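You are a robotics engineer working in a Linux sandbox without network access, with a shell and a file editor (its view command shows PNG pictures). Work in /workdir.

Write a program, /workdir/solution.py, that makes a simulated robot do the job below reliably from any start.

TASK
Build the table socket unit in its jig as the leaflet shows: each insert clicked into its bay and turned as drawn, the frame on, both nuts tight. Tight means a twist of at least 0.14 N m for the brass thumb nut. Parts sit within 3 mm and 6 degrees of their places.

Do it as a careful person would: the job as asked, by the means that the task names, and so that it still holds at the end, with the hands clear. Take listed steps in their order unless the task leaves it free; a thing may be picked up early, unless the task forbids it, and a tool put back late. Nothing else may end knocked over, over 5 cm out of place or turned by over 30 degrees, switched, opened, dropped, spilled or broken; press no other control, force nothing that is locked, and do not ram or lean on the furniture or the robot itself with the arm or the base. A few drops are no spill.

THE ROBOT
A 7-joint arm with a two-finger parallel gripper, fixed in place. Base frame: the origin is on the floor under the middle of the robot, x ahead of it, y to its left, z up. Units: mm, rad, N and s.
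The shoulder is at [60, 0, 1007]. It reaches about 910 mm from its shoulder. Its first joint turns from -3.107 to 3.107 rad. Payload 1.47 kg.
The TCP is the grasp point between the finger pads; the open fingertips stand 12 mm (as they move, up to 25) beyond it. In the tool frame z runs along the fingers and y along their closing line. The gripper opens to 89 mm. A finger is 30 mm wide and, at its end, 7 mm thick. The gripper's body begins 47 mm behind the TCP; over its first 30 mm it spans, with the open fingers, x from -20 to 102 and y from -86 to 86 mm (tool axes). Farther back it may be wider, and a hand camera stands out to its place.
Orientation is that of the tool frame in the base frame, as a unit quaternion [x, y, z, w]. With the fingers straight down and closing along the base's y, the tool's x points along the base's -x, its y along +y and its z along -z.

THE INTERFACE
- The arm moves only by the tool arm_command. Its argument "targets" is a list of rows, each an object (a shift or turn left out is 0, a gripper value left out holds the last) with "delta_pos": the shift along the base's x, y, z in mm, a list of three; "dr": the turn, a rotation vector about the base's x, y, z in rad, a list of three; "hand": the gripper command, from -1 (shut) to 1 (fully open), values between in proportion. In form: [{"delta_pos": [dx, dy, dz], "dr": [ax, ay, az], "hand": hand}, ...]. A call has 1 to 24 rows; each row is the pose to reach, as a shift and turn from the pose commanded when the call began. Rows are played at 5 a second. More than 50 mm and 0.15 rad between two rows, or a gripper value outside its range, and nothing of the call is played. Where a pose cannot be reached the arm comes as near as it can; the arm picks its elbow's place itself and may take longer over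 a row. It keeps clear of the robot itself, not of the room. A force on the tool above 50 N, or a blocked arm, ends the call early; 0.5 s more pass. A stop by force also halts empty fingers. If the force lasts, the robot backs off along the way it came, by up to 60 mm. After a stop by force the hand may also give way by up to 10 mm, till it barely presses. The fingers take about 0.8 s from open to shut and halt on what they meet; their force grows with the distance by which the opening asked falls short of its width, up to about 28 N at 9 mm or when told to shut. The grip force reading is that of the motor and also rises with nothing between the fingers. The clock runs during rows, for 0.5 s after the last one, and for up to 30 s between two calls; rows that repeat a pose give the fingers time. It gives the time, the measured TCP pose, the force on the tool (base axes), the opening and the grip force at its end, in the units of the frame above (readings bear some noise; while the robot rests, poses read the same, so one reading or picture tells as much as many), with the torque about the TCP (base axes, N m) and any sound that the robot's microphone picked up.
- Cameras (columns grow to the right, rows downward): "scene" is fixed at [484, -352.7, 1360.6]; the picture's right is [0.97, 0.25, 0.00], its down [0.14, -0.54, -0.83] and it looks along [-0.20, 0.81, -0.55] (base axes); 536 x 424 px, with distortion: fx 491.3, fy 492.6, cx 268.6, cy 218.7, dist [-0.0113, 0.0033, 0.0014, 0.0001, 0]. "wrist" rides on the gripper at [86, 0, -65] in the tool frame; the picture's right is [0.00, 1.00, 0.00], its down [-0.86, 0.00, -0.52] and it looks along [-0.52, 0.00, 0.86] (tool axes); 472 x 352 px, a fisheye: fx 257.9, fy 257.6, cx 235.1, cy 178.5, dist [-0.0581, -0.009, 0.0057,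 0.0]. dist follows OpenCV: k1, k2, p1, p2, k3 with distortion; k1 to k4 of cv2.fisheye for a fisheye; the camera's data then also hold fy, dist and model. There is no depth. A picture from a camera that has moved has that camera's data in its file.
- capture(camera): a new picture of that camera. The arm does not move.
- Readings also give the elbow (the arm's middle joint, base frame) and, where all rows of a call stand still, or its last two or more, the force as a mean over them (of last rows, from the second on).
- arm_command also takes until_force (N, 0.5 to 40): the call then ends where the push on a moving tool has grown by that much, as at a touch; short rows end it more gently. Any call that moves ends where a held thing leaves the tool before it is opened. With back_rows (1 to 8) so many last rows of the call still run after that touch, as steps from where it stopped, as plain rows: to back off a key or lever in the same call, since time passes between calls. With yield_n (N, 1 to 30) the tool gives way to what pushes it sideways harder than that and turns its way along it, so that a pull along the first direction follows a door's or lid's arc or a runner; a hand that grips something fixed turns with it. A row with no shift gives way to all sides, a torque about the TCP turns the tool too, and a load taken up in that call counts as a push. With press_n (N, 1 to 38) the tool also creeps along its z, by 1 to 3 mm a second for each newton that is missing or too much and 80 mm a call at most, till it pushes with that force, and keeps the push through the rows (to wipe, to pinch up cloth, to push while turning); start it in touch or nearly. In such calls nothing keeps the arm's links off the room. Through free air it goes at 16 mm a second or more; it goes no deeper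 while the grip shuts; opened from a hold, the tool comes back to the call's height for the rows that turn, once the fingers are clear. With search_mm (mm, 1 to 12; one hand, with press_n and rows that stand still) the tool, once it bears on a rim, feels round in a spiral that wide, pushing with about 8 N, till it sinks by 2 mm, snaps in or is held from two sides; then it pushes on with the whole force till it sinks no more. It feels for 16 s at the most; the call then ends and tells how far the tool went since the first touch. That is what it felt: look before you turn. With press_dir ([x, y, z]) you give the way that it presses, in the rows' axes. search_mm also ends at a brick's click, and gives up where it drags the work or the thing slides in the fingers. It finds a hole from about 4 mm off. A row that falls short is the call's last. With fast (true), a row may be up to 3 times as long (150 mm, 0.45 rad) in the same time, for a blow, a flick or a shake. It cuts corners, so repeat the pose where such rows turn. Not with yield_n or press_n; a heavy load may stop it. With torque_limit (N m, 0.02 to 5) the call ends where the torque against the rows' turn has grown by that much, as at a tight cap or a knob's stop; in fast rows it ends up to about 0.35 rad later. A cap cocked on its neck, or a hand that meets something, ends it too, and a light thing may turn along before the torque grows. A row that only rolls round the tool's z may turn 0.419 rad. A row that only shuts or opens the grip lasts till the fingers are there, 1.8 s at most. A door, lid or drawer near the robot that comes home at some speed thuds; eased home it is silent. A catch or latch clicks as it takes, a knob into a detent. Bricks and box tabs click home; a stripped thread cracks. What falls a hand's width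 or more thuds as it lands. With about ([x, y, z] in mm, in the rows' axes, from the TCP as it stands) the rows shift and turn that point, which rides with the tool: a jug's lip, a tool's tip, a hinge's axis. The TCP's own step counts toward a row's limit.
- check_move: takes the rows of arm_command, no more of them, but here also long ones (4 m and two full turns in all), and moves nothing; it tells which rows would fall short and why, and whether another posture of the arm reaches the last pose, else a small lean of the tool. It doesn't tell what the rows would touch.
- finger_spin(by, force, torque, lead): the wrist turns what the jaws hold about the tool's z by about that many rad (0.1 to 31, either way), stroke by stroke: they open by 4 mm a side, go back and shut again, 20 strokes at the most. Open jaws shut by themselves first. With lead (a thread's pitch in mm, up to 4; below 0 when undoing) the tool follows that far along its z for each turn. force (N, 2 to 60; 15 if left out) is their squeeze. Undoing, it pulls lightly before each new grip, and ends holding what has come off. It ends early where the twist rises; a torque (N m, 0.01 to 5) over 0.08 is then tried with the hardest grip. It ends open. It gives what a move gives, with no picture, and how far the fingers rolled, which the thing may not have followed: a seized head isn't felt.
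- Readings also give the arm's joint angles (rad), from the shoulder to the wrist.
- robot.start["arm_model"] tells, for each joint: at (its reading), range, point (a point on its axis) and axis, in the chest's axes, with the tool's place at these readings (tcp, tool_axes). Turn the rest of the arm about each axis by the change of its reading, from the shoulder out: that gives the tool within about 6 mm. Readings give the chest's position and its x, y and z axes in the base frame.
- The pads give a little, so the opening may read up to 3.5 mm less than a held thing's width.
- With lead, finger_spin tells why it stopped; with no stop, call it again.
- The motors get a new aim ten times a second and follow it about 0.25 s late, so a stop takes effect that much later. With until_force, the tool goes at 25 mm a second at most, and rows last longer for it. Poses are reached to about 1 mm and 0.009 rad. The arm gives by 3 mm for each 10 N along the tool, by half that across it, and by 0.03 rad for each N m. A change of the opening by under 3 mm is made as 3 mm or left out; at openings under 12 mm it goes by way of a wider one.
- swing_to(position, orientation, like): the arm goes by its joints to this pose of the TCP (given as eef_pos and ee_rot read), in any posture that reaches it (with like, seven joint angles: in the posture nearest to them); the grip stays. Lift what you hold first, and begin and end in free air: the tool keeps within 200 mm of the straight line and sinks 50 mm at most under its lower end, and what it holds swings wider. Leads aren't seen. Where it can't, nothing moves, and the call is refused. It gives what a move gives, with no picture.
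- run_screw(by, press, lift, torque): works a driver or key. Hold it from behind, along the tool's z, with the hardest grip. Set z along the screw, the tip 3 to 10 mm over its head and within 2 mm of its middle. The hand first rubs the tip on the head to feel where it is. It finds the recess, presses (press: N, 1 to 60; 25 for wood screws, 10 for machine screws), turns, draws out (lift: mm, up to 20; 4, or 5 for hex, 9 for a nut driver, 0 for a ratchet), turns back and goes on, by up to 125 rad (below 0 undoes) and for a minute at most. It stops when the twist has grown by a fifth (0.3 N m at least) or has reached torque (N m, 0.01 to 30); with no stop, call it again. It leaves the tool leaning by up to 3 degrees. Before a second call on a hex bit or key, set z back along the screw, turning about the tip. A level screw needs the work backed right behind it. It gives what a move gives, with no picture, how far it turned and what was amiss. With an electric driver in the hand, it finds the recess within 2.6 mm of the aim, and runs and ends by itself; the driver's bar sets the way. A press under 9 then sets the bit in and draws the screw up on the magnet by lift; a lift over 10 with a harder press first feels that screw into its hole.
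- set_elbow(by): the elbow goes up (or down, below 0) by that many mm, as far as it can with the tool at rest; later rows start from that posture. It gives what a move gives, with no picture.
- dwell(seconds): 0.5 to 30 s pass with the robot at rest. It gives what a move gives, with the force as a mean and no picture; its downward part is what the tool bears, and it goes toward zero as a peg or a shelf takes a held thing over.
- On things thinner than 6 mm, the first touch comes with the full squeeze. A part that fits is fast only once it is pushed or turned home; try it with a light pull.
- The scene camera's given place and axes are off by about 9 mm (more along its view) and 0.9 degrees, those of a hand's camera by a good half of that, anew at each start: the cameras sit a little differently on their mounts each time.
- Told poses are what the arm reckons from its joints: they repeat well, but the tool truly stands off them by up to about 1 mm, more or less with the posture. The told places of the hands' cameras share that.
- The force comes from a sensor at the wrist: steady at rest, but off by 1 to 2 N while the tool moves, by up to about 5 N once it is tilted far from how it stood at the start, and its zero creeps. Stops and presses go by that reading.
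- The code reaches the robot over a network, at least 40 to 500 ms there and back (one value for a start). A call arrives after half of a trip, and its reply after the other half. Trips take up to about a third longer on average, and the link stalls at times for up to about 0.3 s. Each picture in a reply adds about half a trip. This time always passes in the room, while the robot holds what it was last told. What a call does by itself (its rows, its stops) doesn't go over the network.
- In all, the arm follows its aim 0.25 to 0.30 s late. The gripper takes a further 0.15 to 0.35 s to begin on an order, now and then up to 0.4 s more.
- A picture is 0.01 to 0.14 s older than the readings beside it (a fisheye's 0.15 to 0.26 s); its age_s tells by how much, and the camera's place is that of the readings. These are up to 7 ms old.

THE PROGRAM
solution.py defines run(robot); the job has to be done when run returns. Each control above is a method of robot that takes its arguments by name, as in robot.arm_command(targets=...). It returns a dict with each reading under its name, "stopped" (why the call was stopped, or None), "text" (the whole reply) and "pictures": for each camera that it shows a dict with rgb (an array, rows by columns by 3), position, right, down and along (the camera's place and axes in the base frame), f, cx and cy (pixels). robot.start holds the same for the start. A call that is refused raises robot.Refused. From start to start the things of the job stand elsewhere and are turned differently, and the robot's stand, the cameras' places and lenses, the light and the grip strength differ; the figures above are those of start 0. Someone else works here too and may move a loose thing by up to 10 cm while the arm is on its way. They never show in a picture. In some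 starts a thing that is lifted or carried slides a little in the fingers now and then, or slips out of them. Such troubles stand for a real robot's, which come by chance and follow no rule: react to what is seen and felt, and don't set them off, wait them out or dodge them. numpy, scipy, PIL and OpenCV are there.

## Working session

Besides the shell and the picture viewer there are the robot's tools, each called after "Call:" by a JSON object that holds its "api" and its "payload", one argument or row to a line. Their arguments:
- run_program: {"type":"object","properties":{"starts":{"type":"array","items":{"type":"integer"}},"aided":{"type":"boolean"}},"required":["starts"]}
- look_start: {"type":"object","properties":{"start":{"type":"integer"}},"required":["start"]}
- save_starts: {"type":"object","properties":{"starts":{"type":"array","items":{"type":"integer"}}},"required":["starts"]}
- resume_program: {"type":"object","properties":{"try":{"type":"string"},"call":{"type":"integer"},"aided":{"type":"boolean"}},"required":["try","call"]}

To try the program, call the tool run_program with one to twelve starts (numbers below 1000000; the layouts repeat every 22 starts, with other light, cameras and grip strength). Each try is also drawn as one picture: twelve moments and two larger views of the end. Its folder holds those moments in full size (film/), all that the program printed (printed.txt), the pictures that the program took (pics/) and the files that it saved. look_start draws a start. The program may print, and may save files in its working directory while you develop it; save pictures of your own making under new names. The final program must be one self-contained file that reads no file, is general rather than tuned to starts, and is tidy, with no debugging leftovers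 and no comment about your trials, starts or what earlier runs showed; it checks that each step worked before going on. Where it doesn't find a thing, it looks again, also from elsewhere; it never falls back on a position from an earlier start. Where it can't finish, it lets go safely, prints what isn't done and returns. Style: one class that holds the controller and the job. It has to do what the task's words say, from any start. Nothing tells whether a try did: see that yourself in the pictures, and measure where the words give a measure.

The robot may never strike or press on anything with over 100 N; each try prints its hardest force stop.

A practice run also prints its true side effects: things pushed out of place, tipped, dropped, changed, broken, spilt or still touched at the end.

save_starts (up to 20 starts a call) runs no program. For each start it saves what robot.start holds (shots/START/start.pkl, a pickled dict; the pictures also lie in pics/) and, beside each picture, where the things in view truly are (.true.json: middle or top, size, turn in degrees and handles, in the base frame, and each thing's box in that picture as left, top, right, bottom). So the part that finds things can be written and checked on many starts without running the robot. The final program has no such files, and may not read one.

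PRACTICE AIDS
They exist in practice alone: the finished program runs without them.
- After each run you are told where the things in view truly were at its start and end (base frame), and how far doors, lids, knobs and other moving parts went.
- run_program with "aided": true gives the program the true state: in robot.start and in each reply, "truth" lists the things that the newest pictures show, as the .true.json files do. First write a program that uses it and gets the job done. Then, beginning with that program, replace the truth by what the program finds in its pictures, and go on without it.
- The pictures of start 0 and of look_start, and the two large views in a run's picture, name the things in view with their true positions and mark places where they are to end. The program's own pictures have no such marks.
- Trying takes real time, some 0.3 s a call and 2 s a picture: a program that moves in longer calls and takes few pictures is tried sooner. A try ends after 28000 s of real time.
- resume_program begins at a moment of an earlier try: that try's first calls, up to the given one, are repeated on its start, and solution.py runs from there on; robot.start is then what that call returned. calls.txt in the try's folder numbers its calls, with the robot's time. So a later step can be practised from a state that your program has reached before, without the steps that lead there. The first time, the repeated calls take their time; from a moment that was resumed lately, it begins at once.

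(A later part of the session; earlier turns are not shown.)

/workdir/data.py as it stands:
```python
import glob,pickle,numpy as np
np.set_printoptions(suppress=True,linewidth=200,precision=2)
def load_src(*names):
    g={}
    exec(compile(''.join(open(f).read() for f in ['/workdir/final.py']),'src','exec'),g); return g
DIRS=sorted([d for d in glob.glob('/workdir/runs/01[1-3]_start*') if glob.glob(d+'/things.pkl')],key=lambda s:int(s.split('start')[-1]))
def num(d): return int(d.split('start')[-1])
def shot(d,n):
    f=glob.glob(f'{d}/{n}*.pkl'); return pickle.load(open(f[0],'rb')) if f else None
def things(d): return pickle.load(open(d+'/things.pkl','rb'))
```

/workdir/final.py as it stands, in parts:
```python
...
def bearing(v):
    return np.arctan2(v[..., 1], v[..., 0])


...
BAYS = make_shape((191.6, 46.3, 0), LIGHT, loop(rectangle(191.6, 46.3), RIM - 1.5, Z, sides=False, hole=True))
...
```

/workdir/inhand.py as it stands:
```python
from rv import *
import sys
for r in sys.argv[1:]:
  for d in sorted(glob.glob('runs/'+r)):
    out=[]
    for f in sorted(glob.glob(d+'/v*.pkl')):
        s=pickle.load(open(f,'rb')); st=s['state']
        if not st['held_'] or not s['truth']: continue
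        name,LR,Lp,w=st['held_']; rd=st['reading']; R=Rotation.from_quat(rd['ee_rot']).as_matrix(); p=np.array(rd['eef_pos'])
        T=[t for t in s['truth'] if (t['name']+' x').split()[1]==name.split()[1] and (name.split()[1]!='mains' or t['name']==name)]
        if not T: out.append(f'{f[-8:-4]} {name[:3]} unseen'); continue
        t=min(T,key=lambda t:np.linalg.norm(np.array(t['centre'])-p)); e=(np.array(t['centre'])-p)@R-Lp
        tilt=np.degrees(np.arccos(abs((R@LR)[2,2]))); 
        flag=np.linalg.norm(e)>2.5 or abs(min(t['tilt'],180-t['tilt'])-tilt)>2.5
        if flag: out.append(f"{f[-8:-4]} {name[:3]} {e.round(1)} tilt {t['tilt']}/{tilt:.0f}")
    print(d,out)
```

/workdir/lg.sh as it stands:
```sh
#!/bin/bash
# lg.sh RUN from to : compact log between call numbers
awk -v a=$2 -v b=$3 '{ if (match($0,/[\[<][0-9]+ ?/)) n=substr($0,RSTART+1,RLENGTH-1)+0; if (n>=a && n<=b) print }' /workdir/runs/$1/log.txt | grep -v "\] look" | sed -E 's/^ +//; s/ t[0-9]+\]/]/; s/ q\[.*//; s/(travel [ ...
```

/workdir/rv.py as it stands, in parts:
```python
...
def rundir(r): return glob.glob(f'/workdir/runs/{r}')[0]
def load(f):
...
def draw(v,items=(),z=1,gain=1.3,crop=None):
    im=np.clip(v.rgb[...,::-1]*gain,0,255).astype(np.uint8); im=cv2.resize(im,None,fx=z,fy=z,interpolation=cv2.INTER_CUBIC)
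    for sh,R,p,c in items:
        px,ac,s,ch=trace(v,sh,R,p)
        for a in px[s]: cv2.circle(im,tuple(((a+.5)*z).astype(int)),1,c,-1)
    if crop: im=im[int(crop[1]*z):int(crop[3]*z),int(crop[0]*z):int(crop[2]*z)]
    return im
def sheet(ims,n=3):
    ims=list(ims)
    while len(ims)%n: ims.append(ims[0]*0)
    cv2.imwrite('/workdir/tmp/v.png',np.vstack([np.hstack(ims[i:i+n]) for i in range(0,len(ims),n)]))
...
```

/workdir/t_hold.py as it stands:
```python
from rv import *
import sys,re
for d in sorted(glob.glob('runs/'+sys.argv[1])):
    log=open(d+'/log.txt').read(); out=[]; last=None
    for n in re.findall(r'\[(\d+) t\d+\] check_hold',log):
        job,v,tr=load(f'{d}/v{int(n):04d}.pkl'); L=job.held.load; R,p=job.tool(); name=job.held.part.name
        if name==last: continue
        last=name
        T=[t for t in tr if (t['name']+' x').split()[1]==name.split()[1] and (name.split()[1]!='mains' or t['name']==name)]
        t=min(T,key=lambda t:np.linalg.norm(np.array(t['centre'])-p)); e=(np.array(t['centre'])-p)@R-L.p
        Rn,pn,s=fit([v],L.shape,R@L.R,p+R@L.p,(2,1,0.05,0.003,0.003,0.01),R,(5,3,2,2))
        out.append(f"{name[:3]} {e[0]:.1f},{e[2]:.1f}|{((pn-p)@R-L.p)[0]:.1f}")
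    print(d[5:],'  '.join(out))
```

Call:
{"api": "run_program", "payload": {
  "starts": [1,2,3,4,5,6],
  "aided": true
}}

```text
start 1: the program ran to its end; ended at 392 s after 143 calls; force stops 0; side effects: none; picture: runs/016_start1/film.png
truly, at the start (base frame, mm): face frame middle [347.0, 188.0, 746.0], turned 130.0 degrees; white mains insert middle [386.0, 283.0, 756.0], turned -121.0 degrees; black charging insert middle [581.0, 126.0, 751.0], turned 44.0 degrees; blue network insert middle [343.0, 638.0, 751.0], turned 74.0 degrees; yellow video insert middle [392.0, 551.0, 751.0], turned -33.0 degrees; green audio insert middle [536.0, 389.0, 751.0], turned -140.0 degrees; red mains insert middle [620.0, 306.0, 756.0], turned -110.0 degrees; brass thumb nut middle [510.0, 24.0, 747.0], turned 3.0 degrees; brass thumb nut middle [705.0, 236.0, 747.0], turned 135.0 degrees; socket housing middle [470.0, 315.0, 773.0], turned -45.0 degrees; leaflet middle [738.0, 398.0, 873.0], turned -43.0 degrees; nut board middle [665.0, 163.0, 747.0], turned -45.0 degrees
truly, at the end (base frame, mm): face frame middle [347.0, 188.0, 746.0], turned 130.0 degrees; white mains insert middle [394.0, 300.0, 759.0], turned -107.0 degrees; black charging insert middle [581.0, 126.0, 751.0], turned 44.0 degrees; blue network insert middle [343.0, 638.0, 751.0], turned 74.0 degrees; yellow video insert middle [392.0, 551.0, 751.0], turned -33.0 degrees; green audio insert middle [536.0, 389.0, 751.0], turned -140.0 degrees; red mains insert middle [522.0, 263.0, 775.0], turned -45.0 degrees; brass thumb nut middle [510.0, 24.0, 747.0], turned 3.0 degrees; brass thumb nut middle [705.0, 236.0, 747.0], turned 135.0 degrees; nut board middle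 [665.0, 163.0, 747.0], turned -45.0 degrees; leaking brown cell middle [831.0, -88.0, 762.0], turned -45.0 degrees; cell rest middle [831.0, -88.0, 750.0], turned -45.0 degrees; leaflet middle [738.0, 398.0, 873.0], turned -43.0 degrees; socket housing middle [470.0, 314.0, 773.0], turned -45.0 degrees
red mains insert: fitted
Stopping: the white mains insert is not to be seen
Not done: white mains insert, blue network insert, black charging insert, green audio insert, yellow video insert, face frame, left thumb nut, right thumb nut
clock 391.2 calls 143 cpu 54

start 2: the program ran to its end; ended at 1154 s after 407 calls; force stops 0; side effects: none; picture: runs/016_start2/film.png
truly, at the start (base frame, mm): face frame middle [492.0, 168.0, 746.0], turned -93.0 degrees; white mains insert middle [645.0, 373.0, 756.0], turned 171.0 degrees; black charging insert middle [477.0, -174.0, 751.0], turned 167.0 degrees; blue network insert middle [740.0, 357.0, 751.0], turned -25.0 degrees; yellow video insert middle [737.0, 473.0, 751.0], turned -122.0 degrees; green audio insert middle [542.0, 352.0, 751.0], turned 125.0 degrees; red mains insert middle [550.0, -108.0, 756.0], turned 159.0 degrees; brass thumb nut middle [722.0, 150.0, 747.0], turned 28.0 degrees; brass thumb nut middle [729.0, 62.0, 747.0], turned -171.0 degrees; socket housing middle [655.0, 140.0, 773.0], turned -90.0 degrees; nut board middle [685.0, -105.0, 747.0], turned -90.0 degrees
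truly, at the end (base frame, mm): face frame middle [655.0, 141.0, 785.0], turned -90.0 degrees; white mains insert middle [655.0, 213.0, 775.0], turned -90.0 degrees; black charging insert middle [655.0, 177.0, 775.0], turned -90.0 degrees; blue network insert middle [655.0, 153.0, 775.0], turned -90.0 degrees; yellow video insert middle [655.0, 128.0, 775.0], turned -90.0 degrees; green audio insert middle [655.0, 104.0, 775.0], turned -90.0 degrees; red mains insert middle [655.0, 68.0, 775.0], turned -90.0 degrees; brass thumb nut middle [654.0, 253.0, 798.0], turned 31.0 degrees; brass thumb nut middle [655.0, 29.0, 798.0], turned 171.0 degrees; socket housing middle [655.0, 141.0, 773.0], turned -90.0 degrees; nut board middle [685.0, -105.0, 747.0], turned -90.0 degrees; leaflet middle [911.0, 232.0, 873.0], turned -91.0 degrees
red mains insert: fitted
white mains insert: fitted
blue network insert: fitted
black charging insert: fitted
green audio insert: fitted
yellow video insert: fitted
face frame: fitted
left thumb nut: fitted
right thumb nut: fitted
The socket unit is built.
clock 1154.0 calls 407 cpu 46

start 3: the program ran to its end; ended at 880 s after 382 calls; force stops 0; side effects: none; picture: runs/016_start3/film.png
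truly, at the start (base frame, mm): face frame middle [285.0, 282.0, 746.0], turned -77.0 degrees; white mains insert middle [99.0, 414.0, 756.0], turned -62.0 degrees; black charging insert middle [494.0, 151.0, 751.0], turned -53.0 degrees; blue network insert middle [191.0, 444.0, 751.0], turned -73.0 degrees; yellow video insert middle [372.0, 678.0, 751.0], turned -121.0 degrees; green audio insert middle [266.0, 556.0, 751.0], turned -76.0 degrees; red mains insert middle [717.0, 171.0, 756.0], turned 119.0 degrees; brass thumb nut middle [588.0, 188.0, 755.0], turned -106.0 degrees; brass thumb nut middle [468.0, 442.0, 747.0], turned -48.0 degrees; socket housing middle [400.0, 385.0, 773.0], turned -45.0 degrees
truly, at the end (base frame, mm): face frame middle [400.0, 386.0, 785.0], turned -45.0 degrees; white mains insert middle [349.0, 436.0, 775.0], turned -45.0 degrees; black charging insert middle [374.0, 411.0, 775.0], turned -45.0 degrees; blue network insert middle [391.0, 394.0, 775.0], turned -45.0 degrees; yellow video insert middle [408.0, 376.0, 775.0], turned -45.0 degrees; green audio insert middle [426.0, 359.0, 775.0], turned -45.0 degrees; red mains insert middle [451.0, 334.0, 775.0], turned -45.0 degrees; brass thumb nut middle [281.0, 498.0, 747.0], turned -137.0 degrees; brass thumb nut middle [468.0, 442.0, 747.0], turned -48.0 degrees; socket housing middle [400.0, 385.0, 773.0], turned -45.0 degrees; leaflet middle [662.0, 485.0, 873.0], turned -42.0 degrees; nut board middle [556.0, 200.0, 747.0], turned -48.0 degrees
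red mains insert: fitted
white mains insert: fitted
blue network insert: fitted
black charging insert: fitted
green audio insert: fitted
yellow video insert: fitted
face frame: fitted
Stopping: the left thumb nut does not get tight
Not done: left thumb nut, right thumb nut
clock 880.3 calls 382 cpu 49

start 4: the program ran to its end; ended at 872 s after 511 calls; force stops 0; side effects: none; picture: runs/016_start4/film.png
truly, at the start (base frame, mm): face frame middle [363.0, 412.0, 746.0], turned -46.0 degrees; white mains insert middle [317.0, 351.0, 756.0], turned 162.0 degrees; black charging insert middle [514.0, 269.0, 751.0], turned -44.0 degrees; blue network insert middle [247.0, 616.0, 751.0], turned -72.0 degrees; yellow video insert middle [303.0, 684.0, 751.0], turned -156.0 degrees; green audio insert middle [347.0, 618.0, 751.0], turned -151.0 degrees; red mains insert middle [692.0, 154.0, 756.0], turned -30.0 degrees; brass thumb nut middle [491.0, 539.0, 747.0], turned 80.0 degrees; brass thumb nut middle [480.0, 164.0, 747.0], turned -17.0 degrees; socket housing middle [470.0, 456.0, 773.0], turned -45.0 degrees; nut board middle [665.0, 304.0, 747.0], turned -45.0 degrees
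truly, at the end (base frame, mm): face frame middle [363.0, 412.0, 746.0], turned -46.0 degrees; white mains insert middle [317.0, 351.0, 756.0], turned 162.0 degrees; black charging insert middle [514.0, 269.0, 751.0], turned -44.0 degrees; blue network insert middle [247.0, 616.0, 751.0], turned -72.0 degrees; yellow video insert middle [303.0, 684.0, 751.0], turned -156.0 degrees; green audio insert middle [347.0, 618.0, 751.0], turned -151.0 degrees; red mains insert middle [578.0, 181.0, 756.0], turned -44.0 degrees; brass thumb nut middle [491.0, 539.0, 747.0], turned 80.0 degrees; brass thumb nut middle [480.0, 164.0, 747.0], turned -17.0 degrees; nut board middle [665.0, 304.0, 747.0], turned -45.0 degrees; leaking brown cell middle [831.0, 53.0, 762.0], turned -45.0 degrees; socket housing middle [470.0, 456.0, 773.0], turned -45.0 degrees; cell rest middle [831.0, 53.0, 750.0], turned -45.0 degrees; leaflet middle [616.0, 621.0, 873.0], turned -39.0 degrees
Stopping: the red mains insert does not go in
Not done: red mains insert, white mains insert, blue network insert, black charging insert, green audio insert, yellow video insert, face frame, left thumb nut, right thumb nut
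clock 872.0 calls 511 cpu 81

start 5: the program ran to its end; ended at 806 s after 503 calls; force stops 0; side effects: none; picture: runs/016_start5/film.png
truly, at the start (base frame, mm): face frame middle [342.0, 438.0, 746.0], turned -48.0 degrees; white mains insert middle [207.0, 763.0, 756.0], turned -44.0 degrees; black charging insert middle [427.0, 226.0, 751.0], turned 167.0 degrees; blue network insert middle [246.0, 644.0, 751.0], turned -138.0 degrees; yellow video insert middle [257.0, 395.0, 751.0], turned -152.0 degrees; green audio insert middle [149.0, 629.0, 751.0], turned -9.0 degrees; red mains insert middle [508.0, 305.0, 756.0], turned -32.0 degrees; brass thumb nut middle [492.0, 601.0, 747.0], turned -76.0 degrees; brass thumb nut middle [574.0, 454.0, 747.0], turned -9.0 degrees
truly, at the end (base frame, mm): face frame middle [342.0, 438.0, 746.0], turned -48.0 degrees; black charging insert middle [427.0, 226.0, 751.0], turned 167.0 degrees; yellow video insert middle [257.0, 395.0, 751.0], turned -152.0 degrees; red mains insert middle [519.0, 280.0, 756.0], turned 118.0 degrees; brass thumb nut middle [492.0, 601.0, 747.0], turned -76.0 degrees; brass thumb nut middle [574.0, 454.0, 747.0], turned -9.0 degrees; nut board middle [629.0, 339.0, 747.0], turned -45.0 degrees; socket housing middle [435.0, 492.0, 773.0], turned -45.0 degrees; leaking brown cell middle [796.0, 88.0, 762.0], turned -45.0 degrees; cell rest middle [795.0, 88.0, 750.0], turned -45.0 degrees; leaflet middle [613.0, 697.0, 873.0], turned -43.0 degrees
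Stopping: the red mains insert does not go in
Not done: red mains insert, white mains insert, blue network insert, black charging insert, green audio insert, yellow video insert, face frame, left thumb nut, right thumb nut
clock 805.6 calls 503 cpu 65

start 6: the program ran to its end; ended at 819 s after 375 calls; force stops 0; side effects: none; picture: runs/016_start6/film.png
truly, at the start (base frame, mm): face frame middle [407.0, 314.0, 746.0], turned -23.0 degrees; white mains insert middle [226.0, 636.0, 756.0], turned -4.0 degrees; black charging insert middle [563.0, 179.0, 751.0], turned -63.0 degrees; blue network insert middle [330.0, 690.0, 751.0], turned 80.0 degrees; yellow video insert middle [534.0, 525.0, 751.0], turned -50.0 degrees; green audio insert middle [150.0, 550.0, 751.0], turned 96.0 degrees; red mains insert middle [687.0, 380.0, 756.0], turned 57.0 degrees; brass thumb nut middle [590.0, 446.0, 747.0], turned 79.0 degrees; brass thumb nut middle [527.0, 347.0, 747.0], turned -72.0 degrees; socket housing middle [435.0, 491.0, 773.0], turned -45.0 degrees
truly, at the end (base frame, mm): face frame middle [434.0, 492.0, 785.0], turned 135.0 degrees; white mains insert middle [384.0, 542.0, 775.0], turned 135.0 degrees; black charging insert middle [409.0, 517.0, 775.0], turned -45.0 degrees; blue network insert middle [426.0, 500.0, 775.0], turned -45.0 degrees; yellow video insert middle [444.0, 482.0, 775.0], turned -45.0 degrees; green audio insert middle [461.0, 465.0, 775.0], turned -45.0 degrees; red mains insert middle [486.0, 440.0, 775.0], turned -45.0 degrees; brass thumb nut middle [590.0, 446.0, 747.0], turned 79.0 degrees; brass thumb nut middle [527.0, 347.0, 747.0], turned -72.0 degrees; socket housing middle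 [435.0, 491.0, 773.0], turned -45.0 degrees; leaflet middle [645.0, 645.0, 873.0], turned -49.0 degrees; nut board middle [629.0, 339.0, 747.0], turned -45.0 degrees
red mains insert: fitted
white mains insert: fitted
blue network insert: fitted
black charging insert: fitted
green audio insert: fitted
yellow video insert: fitted
Stopping: the frame does not lie flat
Not done: face frame, left thumb nut, right thumb nut
clock 818.6 calls 375 cpu 52
```

```bash
cd /workdir && for s in 1 2 3 4 5 6; do grep -h measure_housing runs/016_start$s/log.txt | cut -c1-150; done; python inhand.py '016*'; python t_hold.py '016*' 2>&1 | tail -6; echo; W=150 ./lg.sh 016_start4 28 95 | grep -v -E "arm_command|feel_down|travel"; echo; W=150 ./lg.sh 016_start5 28 70 | grep -v -E "arm_command|feel_down|travel"; echo;  W=150 ./lg.sh 016_start6 352 375 | grep -v -E "arm_command"
```

```text
[30 t87] measure_housing . -> None [470.09 315.01 740.34] -44.95 mount [-0.5   0.95  6.6 ] [-0.19  0.51 -0.22] sense 1 fixtures 10
[35 t82] measure_housing . -> None [655.42 140.25 740.71] -89.93 mount [-3.65  1.57  1.82] [ 0.73 -0.01  0.22] sense 1 fixtures 10
[31 t78] measure_housing . -> None [399.31 385.32 741.01] -45.00 mount [-0.18 -1.   -1.08] [-0.07  0.26  0.78] sense 1 fixtures 10
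[29 t70] measure_housing . -> None [469.77 450.58 741.11] -43.82 mount [ 2.7  -0.33 -8.11] [ 0.36  0.63 -0.28] sense 1 fixtures 10
[29 t69] measure_housing . -> None [430.23 490.24 741.21] -46.72 mount [-2.5  -1.34  3.99] [ 0.16 -0.19  1.24] sense 1 fixtures 10
[29 t73] measure_housing . -> None [434.59 491.62 740.21] -44.98 mount [2.1  2.06 1.7 ] [-0.77 -0.   -0.12] sense 1 fixtures 10
runs/016_start1 []
runs/016_start2 []
runs/016_start3 []
runs/016_start4 ['0114 red [4.4 0.1 0.6] tilt 0/0', '0192 red [ 4.4 -0.2  1. ] tilt 0/0', '0270 red [4.9 0.3 0.7] tilt 1/0', '0348 red [4.  0.3 0.2] tilt 0/0', '0426 red [ 4.3 -0.   0.3] tilt 0/0', '0505 red [4.8 0.2 1. ] tilt 0/0']
runs/016_start5 ['0114 red [ 3.4 -0.4  0.6] tilt 0/0', '0197 red [ 5.8 -0.5  0.4] tilt 0/0', '0270 red [ 5.8 -0.5  0.5] tilt 0/0', '0352 red [ 5.7 -0.5  0.4] tilt 1/0', '0425 red [ 5.9 -0.4 -0.4] tilt 0/0', '0497 red [ 6.1 -0.9 -0.5] tilt 0/0']
runs/016_start6 []
016_start1 
016_start2 fac 0.5,-0.0|0.9  lef -1.1,1.3|0.1  rig -1.3,0.7|-0.1
016_start3 fac -0.3,0.5|0.3  lef -0.2,-0.2|-1.1
016_start4 
016_start5 
016_start6 fac 0.9,-0.3|-0.2

[29] measure_housing . -> None [469.77 450.58 741.11] -43.82 mount [ 2.7 -0.33 -8.11] [ 0.36 0.63 -0.28] sense 1 fixtures 10
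[29] identify . . -> None 
[32] find_near . red 0.55 -> True red [361.8 -65.2 15.8] z[-0. 0. 1.] y[ 0.26 -0.96 0. ] s0.94
[32] locate red -> None red [361.8 -65.2 15.8] z[-0. 0. 1.] y[ 0.26 -0.96 0. ] s0.94 read=True
[35] find_near . nut 0.65 -> False nut [245.2 26.7 4. ] z[ 0. -0. 1.] y[ 0. -1. -0.] s0.84
[35] pick red fit(361.8 -65.2 45.3|-164.7 0.0)o61.015837610848344 -> False at(361.6 -65.0 75.6|-164.8 0.0) F[-0.1, 0.2, -0.1] w88.8
[37] find_near . nut 0.65 -> False nut [245.2 26.7 4. ] z[ 0. -0. 1.] y[ 0. -1. -0.] s0.84
[37] find_near . red 0.55 -> True red [371.5 -55.5 15.7] z[0. 0. 1.] y[-0.97 -0.26 0. ] s0.96
[37] locate red -> None red [371.5 -55.5 15.7] z[0. 0. 1.] y[-0.26 0.97 -0. ] s0.96 read=True
[40] pick red fit(371.5 -55.5 45.2|15.0 0.0)o61.000428726126636 -> False at(371.3 -55.4 75.0|15.2 -0.4) F[-0.1, 0.1, -0.3] w88.8
[42] find_near . red 0.55 -> True red [363.2 -66.2 15.7] z[-0. -0. 1.] y[ 0.26 -0.96 -0. ] s0.95
[42] locate red -> None red [363.2 -66.2 15.7] z[-0. -0. 1.] y[ 0.26 -0.96 -0. ] s0.95 read=True
[45] find_near . nut 0.65 -> False nut [245.2 26.7 4. ] z[ 0. -0. 1.] y[ 0. -1. -0.] s0.84
[45] pick red fit(363.2 -66.2 45.2|-164.8 0.0)o61.00168724012072 -> False at(362.7 -66.1 75.7|-164.9 0.1) F[0.1, 0.0, -0.5] w88.8
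[47] find_near . nut 0.65 -> False nut [245.2 26.7 4. ] z[ 0. -0. 1.] y[ 0. -1. -0.] s0.84
[47] find_near . red 0.55 -> True red [371.3 -55.6 15.7] z[-0. 0. 1.] y[ 0.27 -0.96 0. ] s0.96
[47] locate red -> None red [371.3 -55.6 15.7] z[-0. 0. 1.] y[ 0.27 -0.96 0. ] s0.96 read=True
[49] find_near . nut 0.65 -> False nut [245.2 26.7 4. ] z[ 0. -0. 1.] y[ 0. -1. -0.] s0.84
[53] pick red fit(371.3 -55.6 45.2|-164.6 0.0)o61.001939755181134 -> True at(371.0 -56.0 45.4|-164.6 0.0) F[0.0, 0.0, 0.0] w44.8
[62] lower_into (73.0 -0.0 85.1|0.0 -0.0) 15.00 7.00 -> 0.56 at(72.6 0.8 84.5|-0.1 0.3) F[0.0, 0.0, 0.3] w44.8
[69] lower_into (73.0 -0.0 85.1|0.0 -0.0) 15.00 7.00 -> 0.46 at(73.1 0.5 84.6|-0.1 0.3) F[0.5, 0.4, -0.2] w44.8
[76] lower_into (74.3 -0.0 85.1|0.0 -0.0) 15.00 7.00 -> 0.26 at(73.9 0.9 84.8|0.4 0.0) F[0.0, -0.1, 0.4] w44.8
[83] lower_into (71.7 0.0 85.1|0.0 -0.0) 15.00 7.00 -> 0.36 at(71.3 1.0 84.7|0.3 0.2) F[0.2, 0.1, 0.4] w44.8
[90] lower_into (73.0 1.3 85.1|0.0 -0.0) 15.00 7.00 -> 0.46 at(73.2 2.1 84.6|0.1 0.2) F[-0.2, 0.3, 0.6] w44.8

[29] measure_housing . -> None [430.23 490.24 741.21] -46.72 mount [-2.5 -1.34 3.99] [ 0.16 -0.19 1.24] sense 1 fixtures 10
[29] identify . . -> None 
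[31] find_near . nut 0.65 -> False nut [243.6 38.7 3.9] z[-0. -0. 1.] y[0. 1. 0.] s0.87
[31] find_near . red 0.55 -> True red [183.5 -67.2 15.8] z[-0. 0. 1.] y[ 0.23 -0.97 0. ] s0.88
[31] locate red -> None red [183.5 -67.2 15.8] z[-0. 0. 1.] y[ 0.23 -0.97 0. ] s0.88 read=True
[34] find_near . left 0.65 -> True left [134.8 78.5 7. ] z[0. 0. 1.] y[-0.85 0.52 -0. ] s0.66
[34] pick red fit(183.5 -67.2 45.3|-166.9 0.0)o61.033395807824306 -> False at(183.2 -67.2 74.9|-167.1 -0.1) F[-0.1, 0.3, -0.3] w88.8
[36] find_near . black 0.65 -> True black [ 192.2 -184.2 10.9] z[-0.85 -0.53 -0. ] y[ 0.53 -0.85 -0. ] s0.89
[36] find_near . nut 0.65 -> False nut [243.6 38.7 3.9] z[-0. -0. 1.] y[0. 1. 0.] s0.87
[36] find_near . red 0.55 -> True red [ 240.1 -142.8 15.8] z[-0. -0. 1.] y[-0.98 -0.22 -0. ] s0.83
[38] find_near . nut 0.65 -> False nut [243.6 38.7 3.9] z[-0. -0. 1.] y[0. 1. 0.] s0.87
[38] find_near . red 0.55 -> True red [ 237.8 -145.5 15.6] z[ 0. -0. 1.] y[-0.98 -0.21 0. ] s0.89
[38] locate red -> None red [ 237.8 -145.5 15.6] z[ 0. -0. 1.] y[-0.21 0.98 0. ] s0.89 read=True
[41] pick red fit(237.8 -145.5 45.1|12.2 0.0)o61.059959051984585 -> False at(237.8 -145.3 75.1|11.9 0.0) F[-0.1, 0.2, -0.2] w88.8
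[43] find_near . red 0.55 -> True red [ 232. -138.2 15.8] z[-0. 0. 1.] y[ 0.21 -0.98 0. ] s0.85
[43] locate red -> None red [ 232. -138.2 15.8] z[-0. 0. 1.] y[ 0.21 -0.98 0. ] s0.85 read=True
[46] find_near . nut 0.65 -> False nut [243.6 38.7 3.9] z[-0. -0. 1.] y[0. 1. 0.] s0.87
[46] pick red fit(232.0 -138.2 45.3|-167.8 0.0)o61.00487980798859 -> False at(231.7 -137.8 75.5|-167.7 -0.2) F[-0.1, 0.2, -0.1] w88.8
[48] find_near . nut 0.65 -> False nut [243.6 38.7 3.9] z[-0. -0. 1.] y[0. 1. 0.] s0.87
[48] find_near . red 0.55 -> True red [ 242.7 -142.5 15.7] z[0. 0. 1.] y[-0.98 -0.21 0. ] s0.95
[48] locate red -> None red [ 242.7 -142.5 15.7] z[0. 0. 1.] y[ 0.21 -0.98 0. ] s0.95 read=True
[50] find_near . nut 0.65 -> False nut [243.6 38.7 3.9] z[-0. -0. 1.] y[0. 1. 0.] s0.87
[54] pick red fit(242.7 -142.5 45.1|-167.9 0.0)o61.00297181436185 -> True at(242.1 -144.1 44.7|-167.2 -0.1) F[-0.3, 0.1, 0.1] w44.8
[61] lower_into (73.2 -0.0 84.4|-180.0 -0.0) 15.00 7.00 -> 0.61 at(73.1 0.2 83.8|179.8 -0.0) F[-0.1, 0.0, 0.2] w44.8
[68] lower_into (73.2 -0.0 84.4|-180.0 -0.0) 15.00 7.00 -> 0.21 at(72.6 0.6 84.2|-179.4 -0.3) F[-0.3, 0.0, 0.2] w44.8

[352] travel (97.2 -113.6 137.9|105.0 0.0) -> True w88.8
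[353] find_near . face 0.55 -> True face [ 105.4 -145.2 5.9] z[-0. 0. 1.] y[-0.38 0.93 -0. ] s0.86
[353] locate face -> None face [ 105.4 -145.2 5.9] z[-0. 0. 1.] y[-0.38 0.93 -0. ] s0.86 read=True
[354] travel (121.1 -138.8 72.0|22.2 0.0) -> True w88.8
[357] feel_down (120.0 -138.9 29.8|22.2 0.0) -> True at(119.7 -139.3 29.4|22.0 -0.1) F[-0.5, -0.4, -0.1] w73.6
[358] feel_down (120.0 -138.9 23.8|22.2 0.0) -> True at(120.4 -138.4 24.0|22.0 -0.1) F[-0.6, -0.3, 0.2] w73.6
[359] pick face fit(121.1 -138.8 23.8|22.2 0.0)o74.03270550273896 -> True at(120.9 -138.5 24.2|22.2 0.2) F[-0.6, -0.9, 0.8] w58.0
[361] travel (-18.0 0.0 128.0|-180.0 -0.0) -> True w58.0
[362] check_hold -> True share 0.74 pitch -0.4 slide [-0.16 -0. -0.16] load [-18. 0. 18.3]
[363] feel_down (-18.0 0.0 97.3|-180.0 -0.0) -> True at(-17.9 -0.0 97.7|-179.7 -0.1) F[-1.1, -0.2, -0.7] w58.0
[364] feel_down (-18.0 0.0 90.3|-180.0 -0.0) -> True at(-17.9 0.4 90.4|179.8 -0.1) F[-0.4, -0.2, -1.0] w58.0
[368] feel_down (-18.0 0.0 62.3|-180.0 -0.0) 5.00 1.50 -> True at(-17.2 -0.4 63.4|179.8 0.2) F[-0.7, -0.2, -0.3] w58.0
[368] lower_into (-18.0 0.0 86.3|-180.0 -0.0) 24.00 5.00 -> 22.90 at(-17.2 -0.4 63.4|179.8 0.2) F[-0.7, -0.2, -0.3] w58.0
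[369] let_go 70.03 -> None 
[372] travel (-97.0 -0.0 105.4|90.0 0.0) -> True w0.0
[373] feel_down (-97.0 -0.0 80.4|90.0 0.0) 8.00 -> True at(-96.8 -0.2 80.0|90.2 0.0) F[-0.5, -0.1, 0.3] w0.0
[374] feel_down (-97.0 -0.0 71.4|90.0 0.0) 8.00 1.50 -> False at(-97.6 0.0 78.1|90.3 -0.0) F[-0.6, -0.9, 0.5] w0.0
[374] touch -97 51.00 0.79 8.00 -> 2.69 
```

```bash
cd /workdir && python - <<'E'
from rv import *
CAL=pickle.load(open('tmp/cal.pkl','rb'))
for k in (4,5): print(CAL[k][0][:3],np.degrees(CAL[k][0][3:]),CAL[k][2])
ims=[]
for r in ('016_start4','016_start5'):
    fs=sorted(glob.glob(rundir(r)+'/v*.pkl')); J=[load(f) for f in fs[:12]]; last=J[-1][0]
    for f,(job,v,tr) in zip(fs,J):
        n=int(f[-8:-4])
        if n>26: continue
        print(n,job.bench[1],np.degrees(bearing(job.bench[0][:,0])).round(2),job.mount[:3],np.degrees(job.mount[3:]))
        if n>10 and len(ims)<(3 if r[-1]=='4' else 6): v.mount=last.mount; ims.append(draw(v,[(BAYS,*last.bench,(255,0,255))]))
sheet(ims)
E
```

```text
[  0.19  -5.41 -11.03] [0.24 0.27 0.76] [472.29 456.02 778.98]
[-0.99 -7.6   1.4 ] [-0.34  0.73 -0.42] [435.12 493.26 779.04]
4 [482.63 466.79 740.  ] -45.0 [0. 0. 0.] [0. 0. 0.]
6 [464.29 452.64 728.06] -44.4 [0. 0. 0.] [0. 0. 0.]
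8 [464.29 452.64 728.06] -44.4 [0. 0. 0.] [0. 0. 0.]
10 [464.29 452.64 728.06] -44.4 [0. 0. 0.] [0. 0. 0.]
12 [466.61 452.32 727.24] -45.2 [-0.08  0.18 -0.32] [0.22 0.13 0.75]
14 [466.61 452.32 727.24] -45.2 [-0.08  0.18 -0.32] [0.22 0.13 0.75]
16 [466.61 452.32 727.24] -45.2 [-0.08  0.18 -0.32] [0.22 0.13 0.75]
19 [466.61 452.32 727.24] -45.2 [-0.08  0.18 -0.32] [0.22 0.13 0.75]
23 [466.61 452.32 727.24] -45.2 [-0.08  0.18 -0.32] [0.22 0.13 0.75]
4 [416.77 557.81 740.  ] -45.0 [0. 0. 0.] [0. 0. 0.]
6 [428.85 489.86 742.39] -45.2 [0. 0. 0.] [0. 0. 0.]
8 [428.85 489.86 742.39] -45.2 [0. 0. 0.] [0. 0. 0.]
10 [428.85 489.86 742.39] -45.2 [0. 0. 0.] [0. 0. 0.]
12 [430.81 488.51 740.76] -45.05 [-0.05  0.02 -0.1 ] [-0.01  0.37 -0.24]
14 [430.81 488.51 740.76] -45.05 [-0.05  0.02 -0.1 ] [-0.01  0.37 -0.24]
16 [430.81 488.51 740.76] -45.05 [-0.05  0.02 -0.1 ] [-0.01  0.37 -0.24]
19 [430.81 488.51 740.76] -45.05 [-0.05  0.02 -0.1 ] [-0.01  0.37 -0.24]
23 [430.81 488.51 740.76] -45.05 [-0.05  0.02 -0.1 ] [-0.01  0.37 -0.24]
```

View /workdir/tmp/v.png

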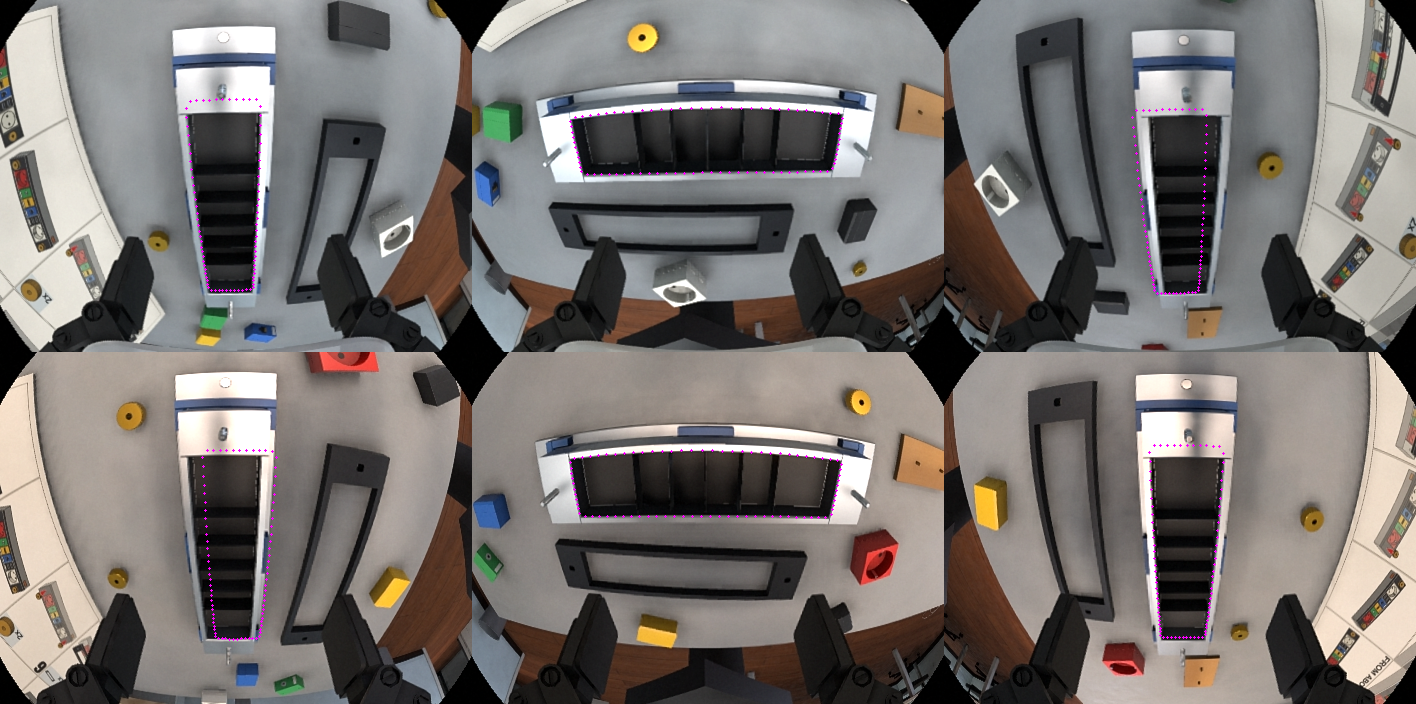

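```bash
cd /workdir && grep -h -B1 "\] touch" runs/016_start[236]/log.txt | sed -E 's/^ +//' | cut -c1-140; echo; W=175 ./lg.sh 016_start3 345 382 | grep -v -E "stopped in row"; echo; W=175 ./lg.sh 016_start1 52 85 | grep -v -E "stopped in row"
```

```text
[347 t744] feel_down (-97.0 0.0 71.4|90.0 0.0) 8.00 1.50 -> True at(-96.4 0.6 74.6|90.3 0.0) F[-2.1, -1.2, 5.3] w0.0
[347 t744] touch -97 51.00 0.00 8.00 -> -0.81 
--
[352 t754] feel_down (97.0 -0.0 71.4|90.0 0.0) 8.00 1.50 -> True at(96.7 0.3 74.8|90.2 0.1) F[-2.9, 0.3, 5.5] w0.0
[352 t754] touch 97 51.00 0.00 8.00 -> -0.61 
--
[378 t952] feel_down (-113.0 0.0 85.4|135.7 0.0) 4.00 1.50 -> False at(-113.4 -0.3 88.6|135.6 0.1) F[-0.6, 0.3, 0.5] w0.0
[378 t952] touch -113.00 65.00 0.80 4.00 -> -0.81 
--
[404 t1149] feel_down (113.0 -0.0 85.4|65.4 0.0) 4.00 1.50 -> False at(113.0 -0.1 88.5|65.4 0.1) F[-0.3, 0.1, 0.2] w0.0
[404 t1149] touch 113.00 65.00 -0.43 4.00 -> -0.91 
--
[335 t768] feel_down (-97.0 0.0 71.4|90.0 0.0) 8.00 1.50 -> True at(-96.3 0.3 75.1|90.0 0.4) F[-0.8, -3.1, 5.8] w0.0
[335 t768] touch -97 51.00 0.79 8.00 -> -0.31 
--
[340 t778] feel_down (97.0 -0.0 71.4|90.0 0.0) 8.00 1.50 -> True at(96.9 -0.3 74.9|90.0 -0.0) F[-1.9, -2.2, 5.7] w0.0
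[340 t778] touch 97 51.00 0.79 8.00 -> -0.51 
--
[374 t816] feel_down (-97.0 -0.0 71.4|90.0 0.0) 8.00 1.50 -> False at(-97.6 0.0 78.1|90.3 -0.0) F[-0.6, -0.9, 0.5] w0.0
[374 t816] touch -97 51.00 0.79 8.00 -> 2.69 

red [376.2 72.3 16. ] z[-0. -0. 1.] y[-0.97 0.26 -0. ] s0.96
white [-232.8 -192.1 16. ] z[-0. -0. 1.] y[-0.3 -0.95 -0. ] s0.94
blue [-187.5 -106.4 11. ] z[-0.88 0.48 0. ] y[-0.48 -0.88 -0. ] s0.87
[345] find_near . left 0.55 -> True left [273. -9.9 7. ] z[0. 0. 1.] y[-0.98 -0.18 0. ] s0.65
[345] locate left -> None left [272.8 -6.2 13.2] z[0. 0. 1.] y[-0.98 -0.18 0. ] s0.65 read=True
[346] travel (272.8 -6.2 72.0|45.0 0.0) -> True w88.8
[349] feel_down (272.5 -5.9 42.0|45.0 0.0) -> True at(272.6 -6.3 42.0|44.8 -0.2) F[0.3, -0.5, 0.1] w37.7
[350] feel_down (272.5 -5.9 36.0|45.0 0.0) -> True at(273.1 -6.0 36.3|45.3 0.3) F[0.4, -0.6, 0.1] w37.7
[351] pick left shift(272.8 -6.2 35.4|45.0 0.0)o38.0 -> True at(273.0 -5.8 36.6|45.3 0.3) F[0.2, -0.6, 0.3] w21.1
[351] free_stance 0.00 . -> (280.4 60.4 29.8|45.3 0.0) 
[352] travel (280.4 60.4 84.0|45.3 0.0) -> True w21.1
[354] feel_down (280.4 60.4 34.8|45.3 0.0) 3.00 -> True at(280.1 60.6 34.6|45.2 0.3) F[0.5, -0.5, -0.3] w21.1
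[355] feel_down (280.4 60.4 27.3|45.3 0.0) 2.50 1.50 -> False at(280.3 61.2 28.7|45.2 -0.3) F[0.4, -0.5, 0.1] w21.1
[356] let_go 38.00 -> None 
[358] set_down 0.00 -> None at(280.5 60.7 70.7|45.2 -0.2) F[0.2, -0.5, 0.0] w88.8
[359] travel (286.8 67.5 99.2|45.0 0.0) -> True w88.8
[360] find_near . left 0.55 -> True left [280. 60.6 5.9] z[-0. 0.01 1. ] y[-0.98 -0.19 0. ] s0.96
[360] locate left -> None left [280. 60.6 5.9] z[-0. 0.01 1. ] y[-0.98 -0.19 0. ] s0.96 read=True
[361] travel (280.0 60.6 72.0|45.0 0.0) -> True w88.8
[364] feel_down (279.8 60.8 34.3|45.0 0.0) -> True at(280.2 60.6 34.5|44.8 -0.1) F[0.1, -0.4, 0.1] w38.1
[365] feel_down (279.8 60.8 28.3|45.0 0.0) -> True at(279.3 60.6 28.3|45.2 0.0) F[0.4, -0.4, -0.2] w38.1
[366] pick left fit(280.0 60.6 28.2|45.0 0.0)o38.0 -> True at(279.1 60.7 28.5|45.2 0.0) F[0.4, -0.3, 0.0] w21.1
[368] travel (-112.6 -0.5 128.0|123.9 0.3) -> True w21.1
[369] check_hold -> True share 0.70 pitch 0.0 slide [-0.01 0. -0.83] load [ 0.53 0. 22.51]
[370] feel_down (-112.6 -0.5 102.5|123.9 0.3) -> True at(-113.0 -0.6 102.7|123.7 0.0) F[0.1, -0.4, 0.0] w21.1
[371] feel_down (-112.6 -0.5 95.5|123.9 0.3) -> True at(-112.7 -0.6 95.6|124.1 0.4) F[0.2, -0.5, -0.1] w21.1
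[375] feel_down (-112.6 -0.5 84.3|123.9 0.3) 5.00 1.50 -> False at(-111.9 -0.9 88.0|123.6 0.4) F[1.6, -2.1, -0.8] w21.1
[375] lower_into (-112.6 -0.5 91.5|123.9 0.3) 7.20 5.00 -> 3.52 at(-111.9 -0.9 88.0|123.6 0.4) F[1.6, -2.1, -0.8] w21.1
<376 finger_spin> [315.3, 470.5, 831.5] [0.1, -0.4, 0.0] 0.0 ['fingers rolled: 3.491', 'strokes: 2', 'stopped: the grip shut on nothing']
<377 finger_spin> [315.3, 470.5, 831.5] [0.2, -0.6, 0.0] 0.0 ['fingers rolled: 0.0', 'strokes: 0', 'stopped: the jaws are shut, and hold nothing']
<378 finger_spin> [315.3, 470.5, 831.5] [0.2, -0.6, -0.1] 0.0 ['fingers rolled: 0.0', 'strokes: 0', 'stopped: the jaws are shut, and hold nothing']
<379 finger_spin> [315.3, 470.5, 831.5] [0.1, -0.6, 0.0] 0.0 ['fingers rolled: 0.0', 'strokes: 0', 'stopped: the jaws are shut, and hold nothing']
<380 finger_spin> [315.3, 470.5, 831.5] [0.1, -0.6, -0.1] 0.0 ['fingers rolled: 0.0', 'strokes: 0', 'stopped: the jaws are shut, and hold nothing']
<381 finger_spin> [315.3, 470.5, 831.5] [0.2, -0.6, 0.0] 0.0 ['fingers rolled: 0.0', 'strokes: 0', 'stopped: the jaws are shut, and hold nothing']

[52] find_near . red 0.55 -> True red [111. 116.9 15.9] z[-0. 0. 1.] y[-0.19 -0.98 0. ] s0.93
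[52] locate red -> None red [111. 116.9 15.9] z[-0. 0. 1.] y[ 0.98 -0.19 0. ] s0.93 read=True
[54] travel (109.3 108.2 72.0|79.1 22.0) -> True w88.9
[57] feel_down (109.3 107.6 42.4|79.1 22.0) -> True at(109.0 107.1 42.5|79.3 22.1) F[0.0, 0.1, -0.2] w60.8
[58] feel_down (109.3 107.6 36.4|79.1 22.0) -> True at(109.3 107.9 36.6|78.8 21.8) F[0.3, 0.2, -0.4] w60.8
[59] pick red shift(109.3 108.2 36.7|79.1 22.0)o61.019190749996625 -> True at(109.3 107.8 36.5|78.8 21.8) F[0.3, 0.1, -0.5] w44.8
[59] free_stance 0.38 . -> (102.8 91.8 36.9|108.8 22.0) 
[60] travel (102.8 91.8 84.0|108.8 22.0) -> True w44.8
[62] feel_down (102.8 91.8 41.9|108.8 22.0) 3.00 -> True at(102.7 92.0 42.3|108.8 22.1) F[0.3, 0.3, -0.5] w44.8
[63] feel_down (102.8 91.8 34.4|108.8 22.0) 2.50 1.50 -> False at(103.3 92.0 36.4|108.8 22.1) F[0.7, 0.2, 0.4] w44.8
[64] let_go 61.02 -> None 
[66] set_down 0.38 -> None at(103.4 92.2 71.1|108.8 22.1) F[0.3, -0.2, -0.2] w88.5
[67] travel (98.0 109.7 108.8|104.9 0.0) -> True w88.5
[68] find_near . red 0.55 -> True red [100.2 100.2 15.4] z[-0. -0. 1.] y[0.95 0.32 0. ] s0.95
[68] locate red -> None red [100.2 100.2 15.4] z[-0. -0. 1.] y[0.95 0.32 0. ] s0.95 read=True
[70] travel (100.2 100.2 74.9|-71.2 0.0) -> True w88.5
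[73] feel_down (99.9 100.8 50.7|-71.3 0.0) -> True at(100.0 100.8 50.7|-71.3 -0.1) F[0.3, 0.1, 0.3] w60.4
[74] feel_down (99.9 100.8 44.7|-71.3 0.0) -> True at(100.1 101.0 44.9|-71.3 0.4) F[0.4, 0.2, 0.3] w60.4
[75] pick red fit(100.2 100.2 44.9|-71.2 0.0)o61.101821523265414 -> True at(100.1 101.2 44.8|-71.3 0.4) F[0.1, 0.1, 0.3] w44.8
[76] travel (72.9 0.0 128.0|0.0 0.1) -> True w44.8
[77] feel_down (72.9 0.0 95.6|0.0 0.1) -> True at(73.0 0.2 95.1|0.3 -0.1) F[0.0, 0.2, -0.2] w44.8
[78] feel_down (72.9 0.0 88.6|0.0 0.1) -> True at(72.6 -0.9 88.9|-0.1 0.6) F[0.3, 0.2, -0.3] w44.8
[82] feel_down (72.9 0.0 69.6|0.0 0.1) 7.00 1.50 -> False at(72.6 0.2 79.9|-0.1 0.6) F[0.2, 0.2, -0.4] w44.8
[82] lower_into (72.9 0.0 84.6|0.0 0.1) 15.00 7.00 -> 4.74 at(72.6 0.2 79.9|-0.1 0.6) F[0.2, 0.2, -0.4] w44.8
[84] feel_down (72.9 0.0 95.6|0.0 0.1) -> True at(73.0 -0.1 96.0|-0.1 -0.0) F[0.3, 0.2, -0.4] w44.8
[85] feel_down (72.9 0.0 88.6|0.0 0.1) -> True at(72.6 0.6 88.4|-0.1 -0.0) F[0.2, 0.2, -0.3] w44.8
```

```bash
cd /workdir && W=175 ./lg.sh 016_start1 30 51 | grep -v -E "stopped in row|feel_down|^[a-z]"; echo ...;  W=200 ./lg.sh 016_start1 100 118 | grep -v -E "^[a-z]"; python - <<'E'
from rv import *
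fs=sorted(glob.glob('runs/016_start1/v*.pkl')); ims=[]
for f in fs:
    n=int(f[-8:-4])
    if 108<n<120 and len(ims)<2:
        job,v,tr=load(f); ims.append(draw(v)); print(n,[t for t in tr if 'white' in t['name']])
im=cv2.imread('runs/016_start6/film.png')[600:,690:1230]; ims.append(cv2.resize(im,(472,352)))
sheet(ims)
E
```

```text
[30] measure_housing . -> None [470.09 315.01 740.34] -44.95 mount [-0.5 0.95 6.6 ] [-0.19 0.51 -0.22] sense 1 fixtures 10
[30] identify . . -> None 
[31] travel (122.5 99.4 109.3|-0.1 0.0) -> True w88.9
[32] find_near . red 0.55 -> True red [112.3 99.5 15.8] z[-0. 0. 1.] y[-0.91 -0.42 -0. ] s0.91
[32] locate red -> None red [112.3 99.5 15.8] z[-0. 0. 1.] y[-0.91 -0.42 -0. ] s0.91 read=True
[33] travel (112.3 99.5 75.3|-65.0 0.0) -> True w88.9
[38] pick red fit(112.3 99.5 45.3|-65.0 0.0)o61.04264224762733 -> True at(112.7 100.2 45.2|-65.2 0.0) F[0.3, 0.1, 0.1] w44.8
[40] let_go 88.80 -> None 
[40] travel (72.9 0.0 128.0|-0.0 -0.0) -> False at(102.8 75.9 127.2|-49.5 -0.1) F[0.3, 0.2, -0.2] w88.9
[40] seat_insert red -> False 
[41] travel (109.6 69.0 109.4|-45.1 0.0) -> True w88.9
[42] find_near . red 0.55 -> True red [112.6 96.9 15.7] z[-0. -0. 1.] y[-0.89 -0.45 -0. ] s0.96
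[42] locate red -> None red [112.6 96.9 15.7] z[-0. -0. 1.] y[0.89 0.45 0. ] s0.96 read=True
[43] travel (112.6 96.9 75.2|-63.1 0.0) -> True w88.9
[48] pick red fit(112.6 96.9 45.2|-63.1 0.0)o61.00519506541651 -> True at(112.6 96.3 44.9|-63.0 -0.0) F[0.0, 0.3, -0.2] w44.8
[50] let_go 88.80 -> None 
[50] travel (73.4 0.0 128.0|0.0 0.0) -> False at(112.4 96.5 112.4|-62.9 0.1) F[0.4, 0.1, 0.2] w88.9
[50] seat_insert red -> False 
[51] travel (117.1 88.2 109.4|-60.1 0.0) -> True w88.9
...
[100] find_near . white 0.55 -> True white [-37.1 -82.2 15.8] z[-0. 0. 1.] y[ 0.24 -0.97 0. ] s0.99
[100] locate white -> None white [-37.1 -82.2 15.8] z[-0. 0. 1.] y[0.97 0.24 0. ] s0.99 read=True
[102] travel (-37.1 -82.2 75.3|104.1 0.0) -> True w88.9
[105] feel_down (-37.4 -82.2 51.1|104.0 0.0) -> True at(-37.3 -82.0 51.1|103.9 0.1) F[0.2, -0.1, 0.0] w60.8
[106] feel_down (-37.4 -82.2 45.1|104.0 0.0) -> True at(-37.5 -82.5 45.7|104.3 0.1) F[0.4, 0.2, 0.1] w60.8
[107] pick white fit(-37.1 -82.2 45.3|104.1 0.0)o61.0184567286011 -> True at(-37.3 -82.1 45.8|104.4 0.1) F[0.1, -0.6, 2.8] w44.8
<108 arm_command> [396.7, 312.8, 867.6] [0.3, 0.2, -0.1] 15.2 ['stopped in row 11: the held thing left the tool; the commanded pose is now the measured one']
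[109] let_go 88.80 -> None 
[109] travel (-73.2 0.0 128.0|-180.0 0.0) -> False at(-50.4 -53.3 127.3|131.1 -0.1) F[0.1, 0.0, 0.1] w88.5
[109] seat_insert white -> False 
[110] travel (-56.9 -46.6 109.5|134.9 0.0) -> True w88.5
[111] find_near . white 0.55 -> False white [-50. -53.5 16.2] z[-0.01 -0. 1. ] y[0.75 0.66 0.01] s0.99
[112] travel (-220.0 -130.0 280.0|90.0 31.0) -> True w88.5
[114] travel (40.0 -130.0 280.0|90.0 31.0) -> True w88.5
[116] travel (300.0 -130.0 280.0|90.0 31.0) -> True w88.5
[117] identify . . -> None 
[118] travel (-120.0 -200.0 280.0|90.0 31.0) -> True w88.5
111 [{'name': 'white mains insert', 'centre': [394.0, 300.0, 759.0], 'size': [45.0, 45.0, 32.0], 'yaw': -107.0, 'tilt': 5, 'foot_top_z': [740.0, 777.0]}]
113 [{'name': 'white mains insert', 'centre': [394.0, 300.0, 759.0], 'size': [45.0, 45.0, 32.0], 'yaw': -107.0, 'tilt': 5, 'foot_top_z': [740.0, 777.0]}]
```

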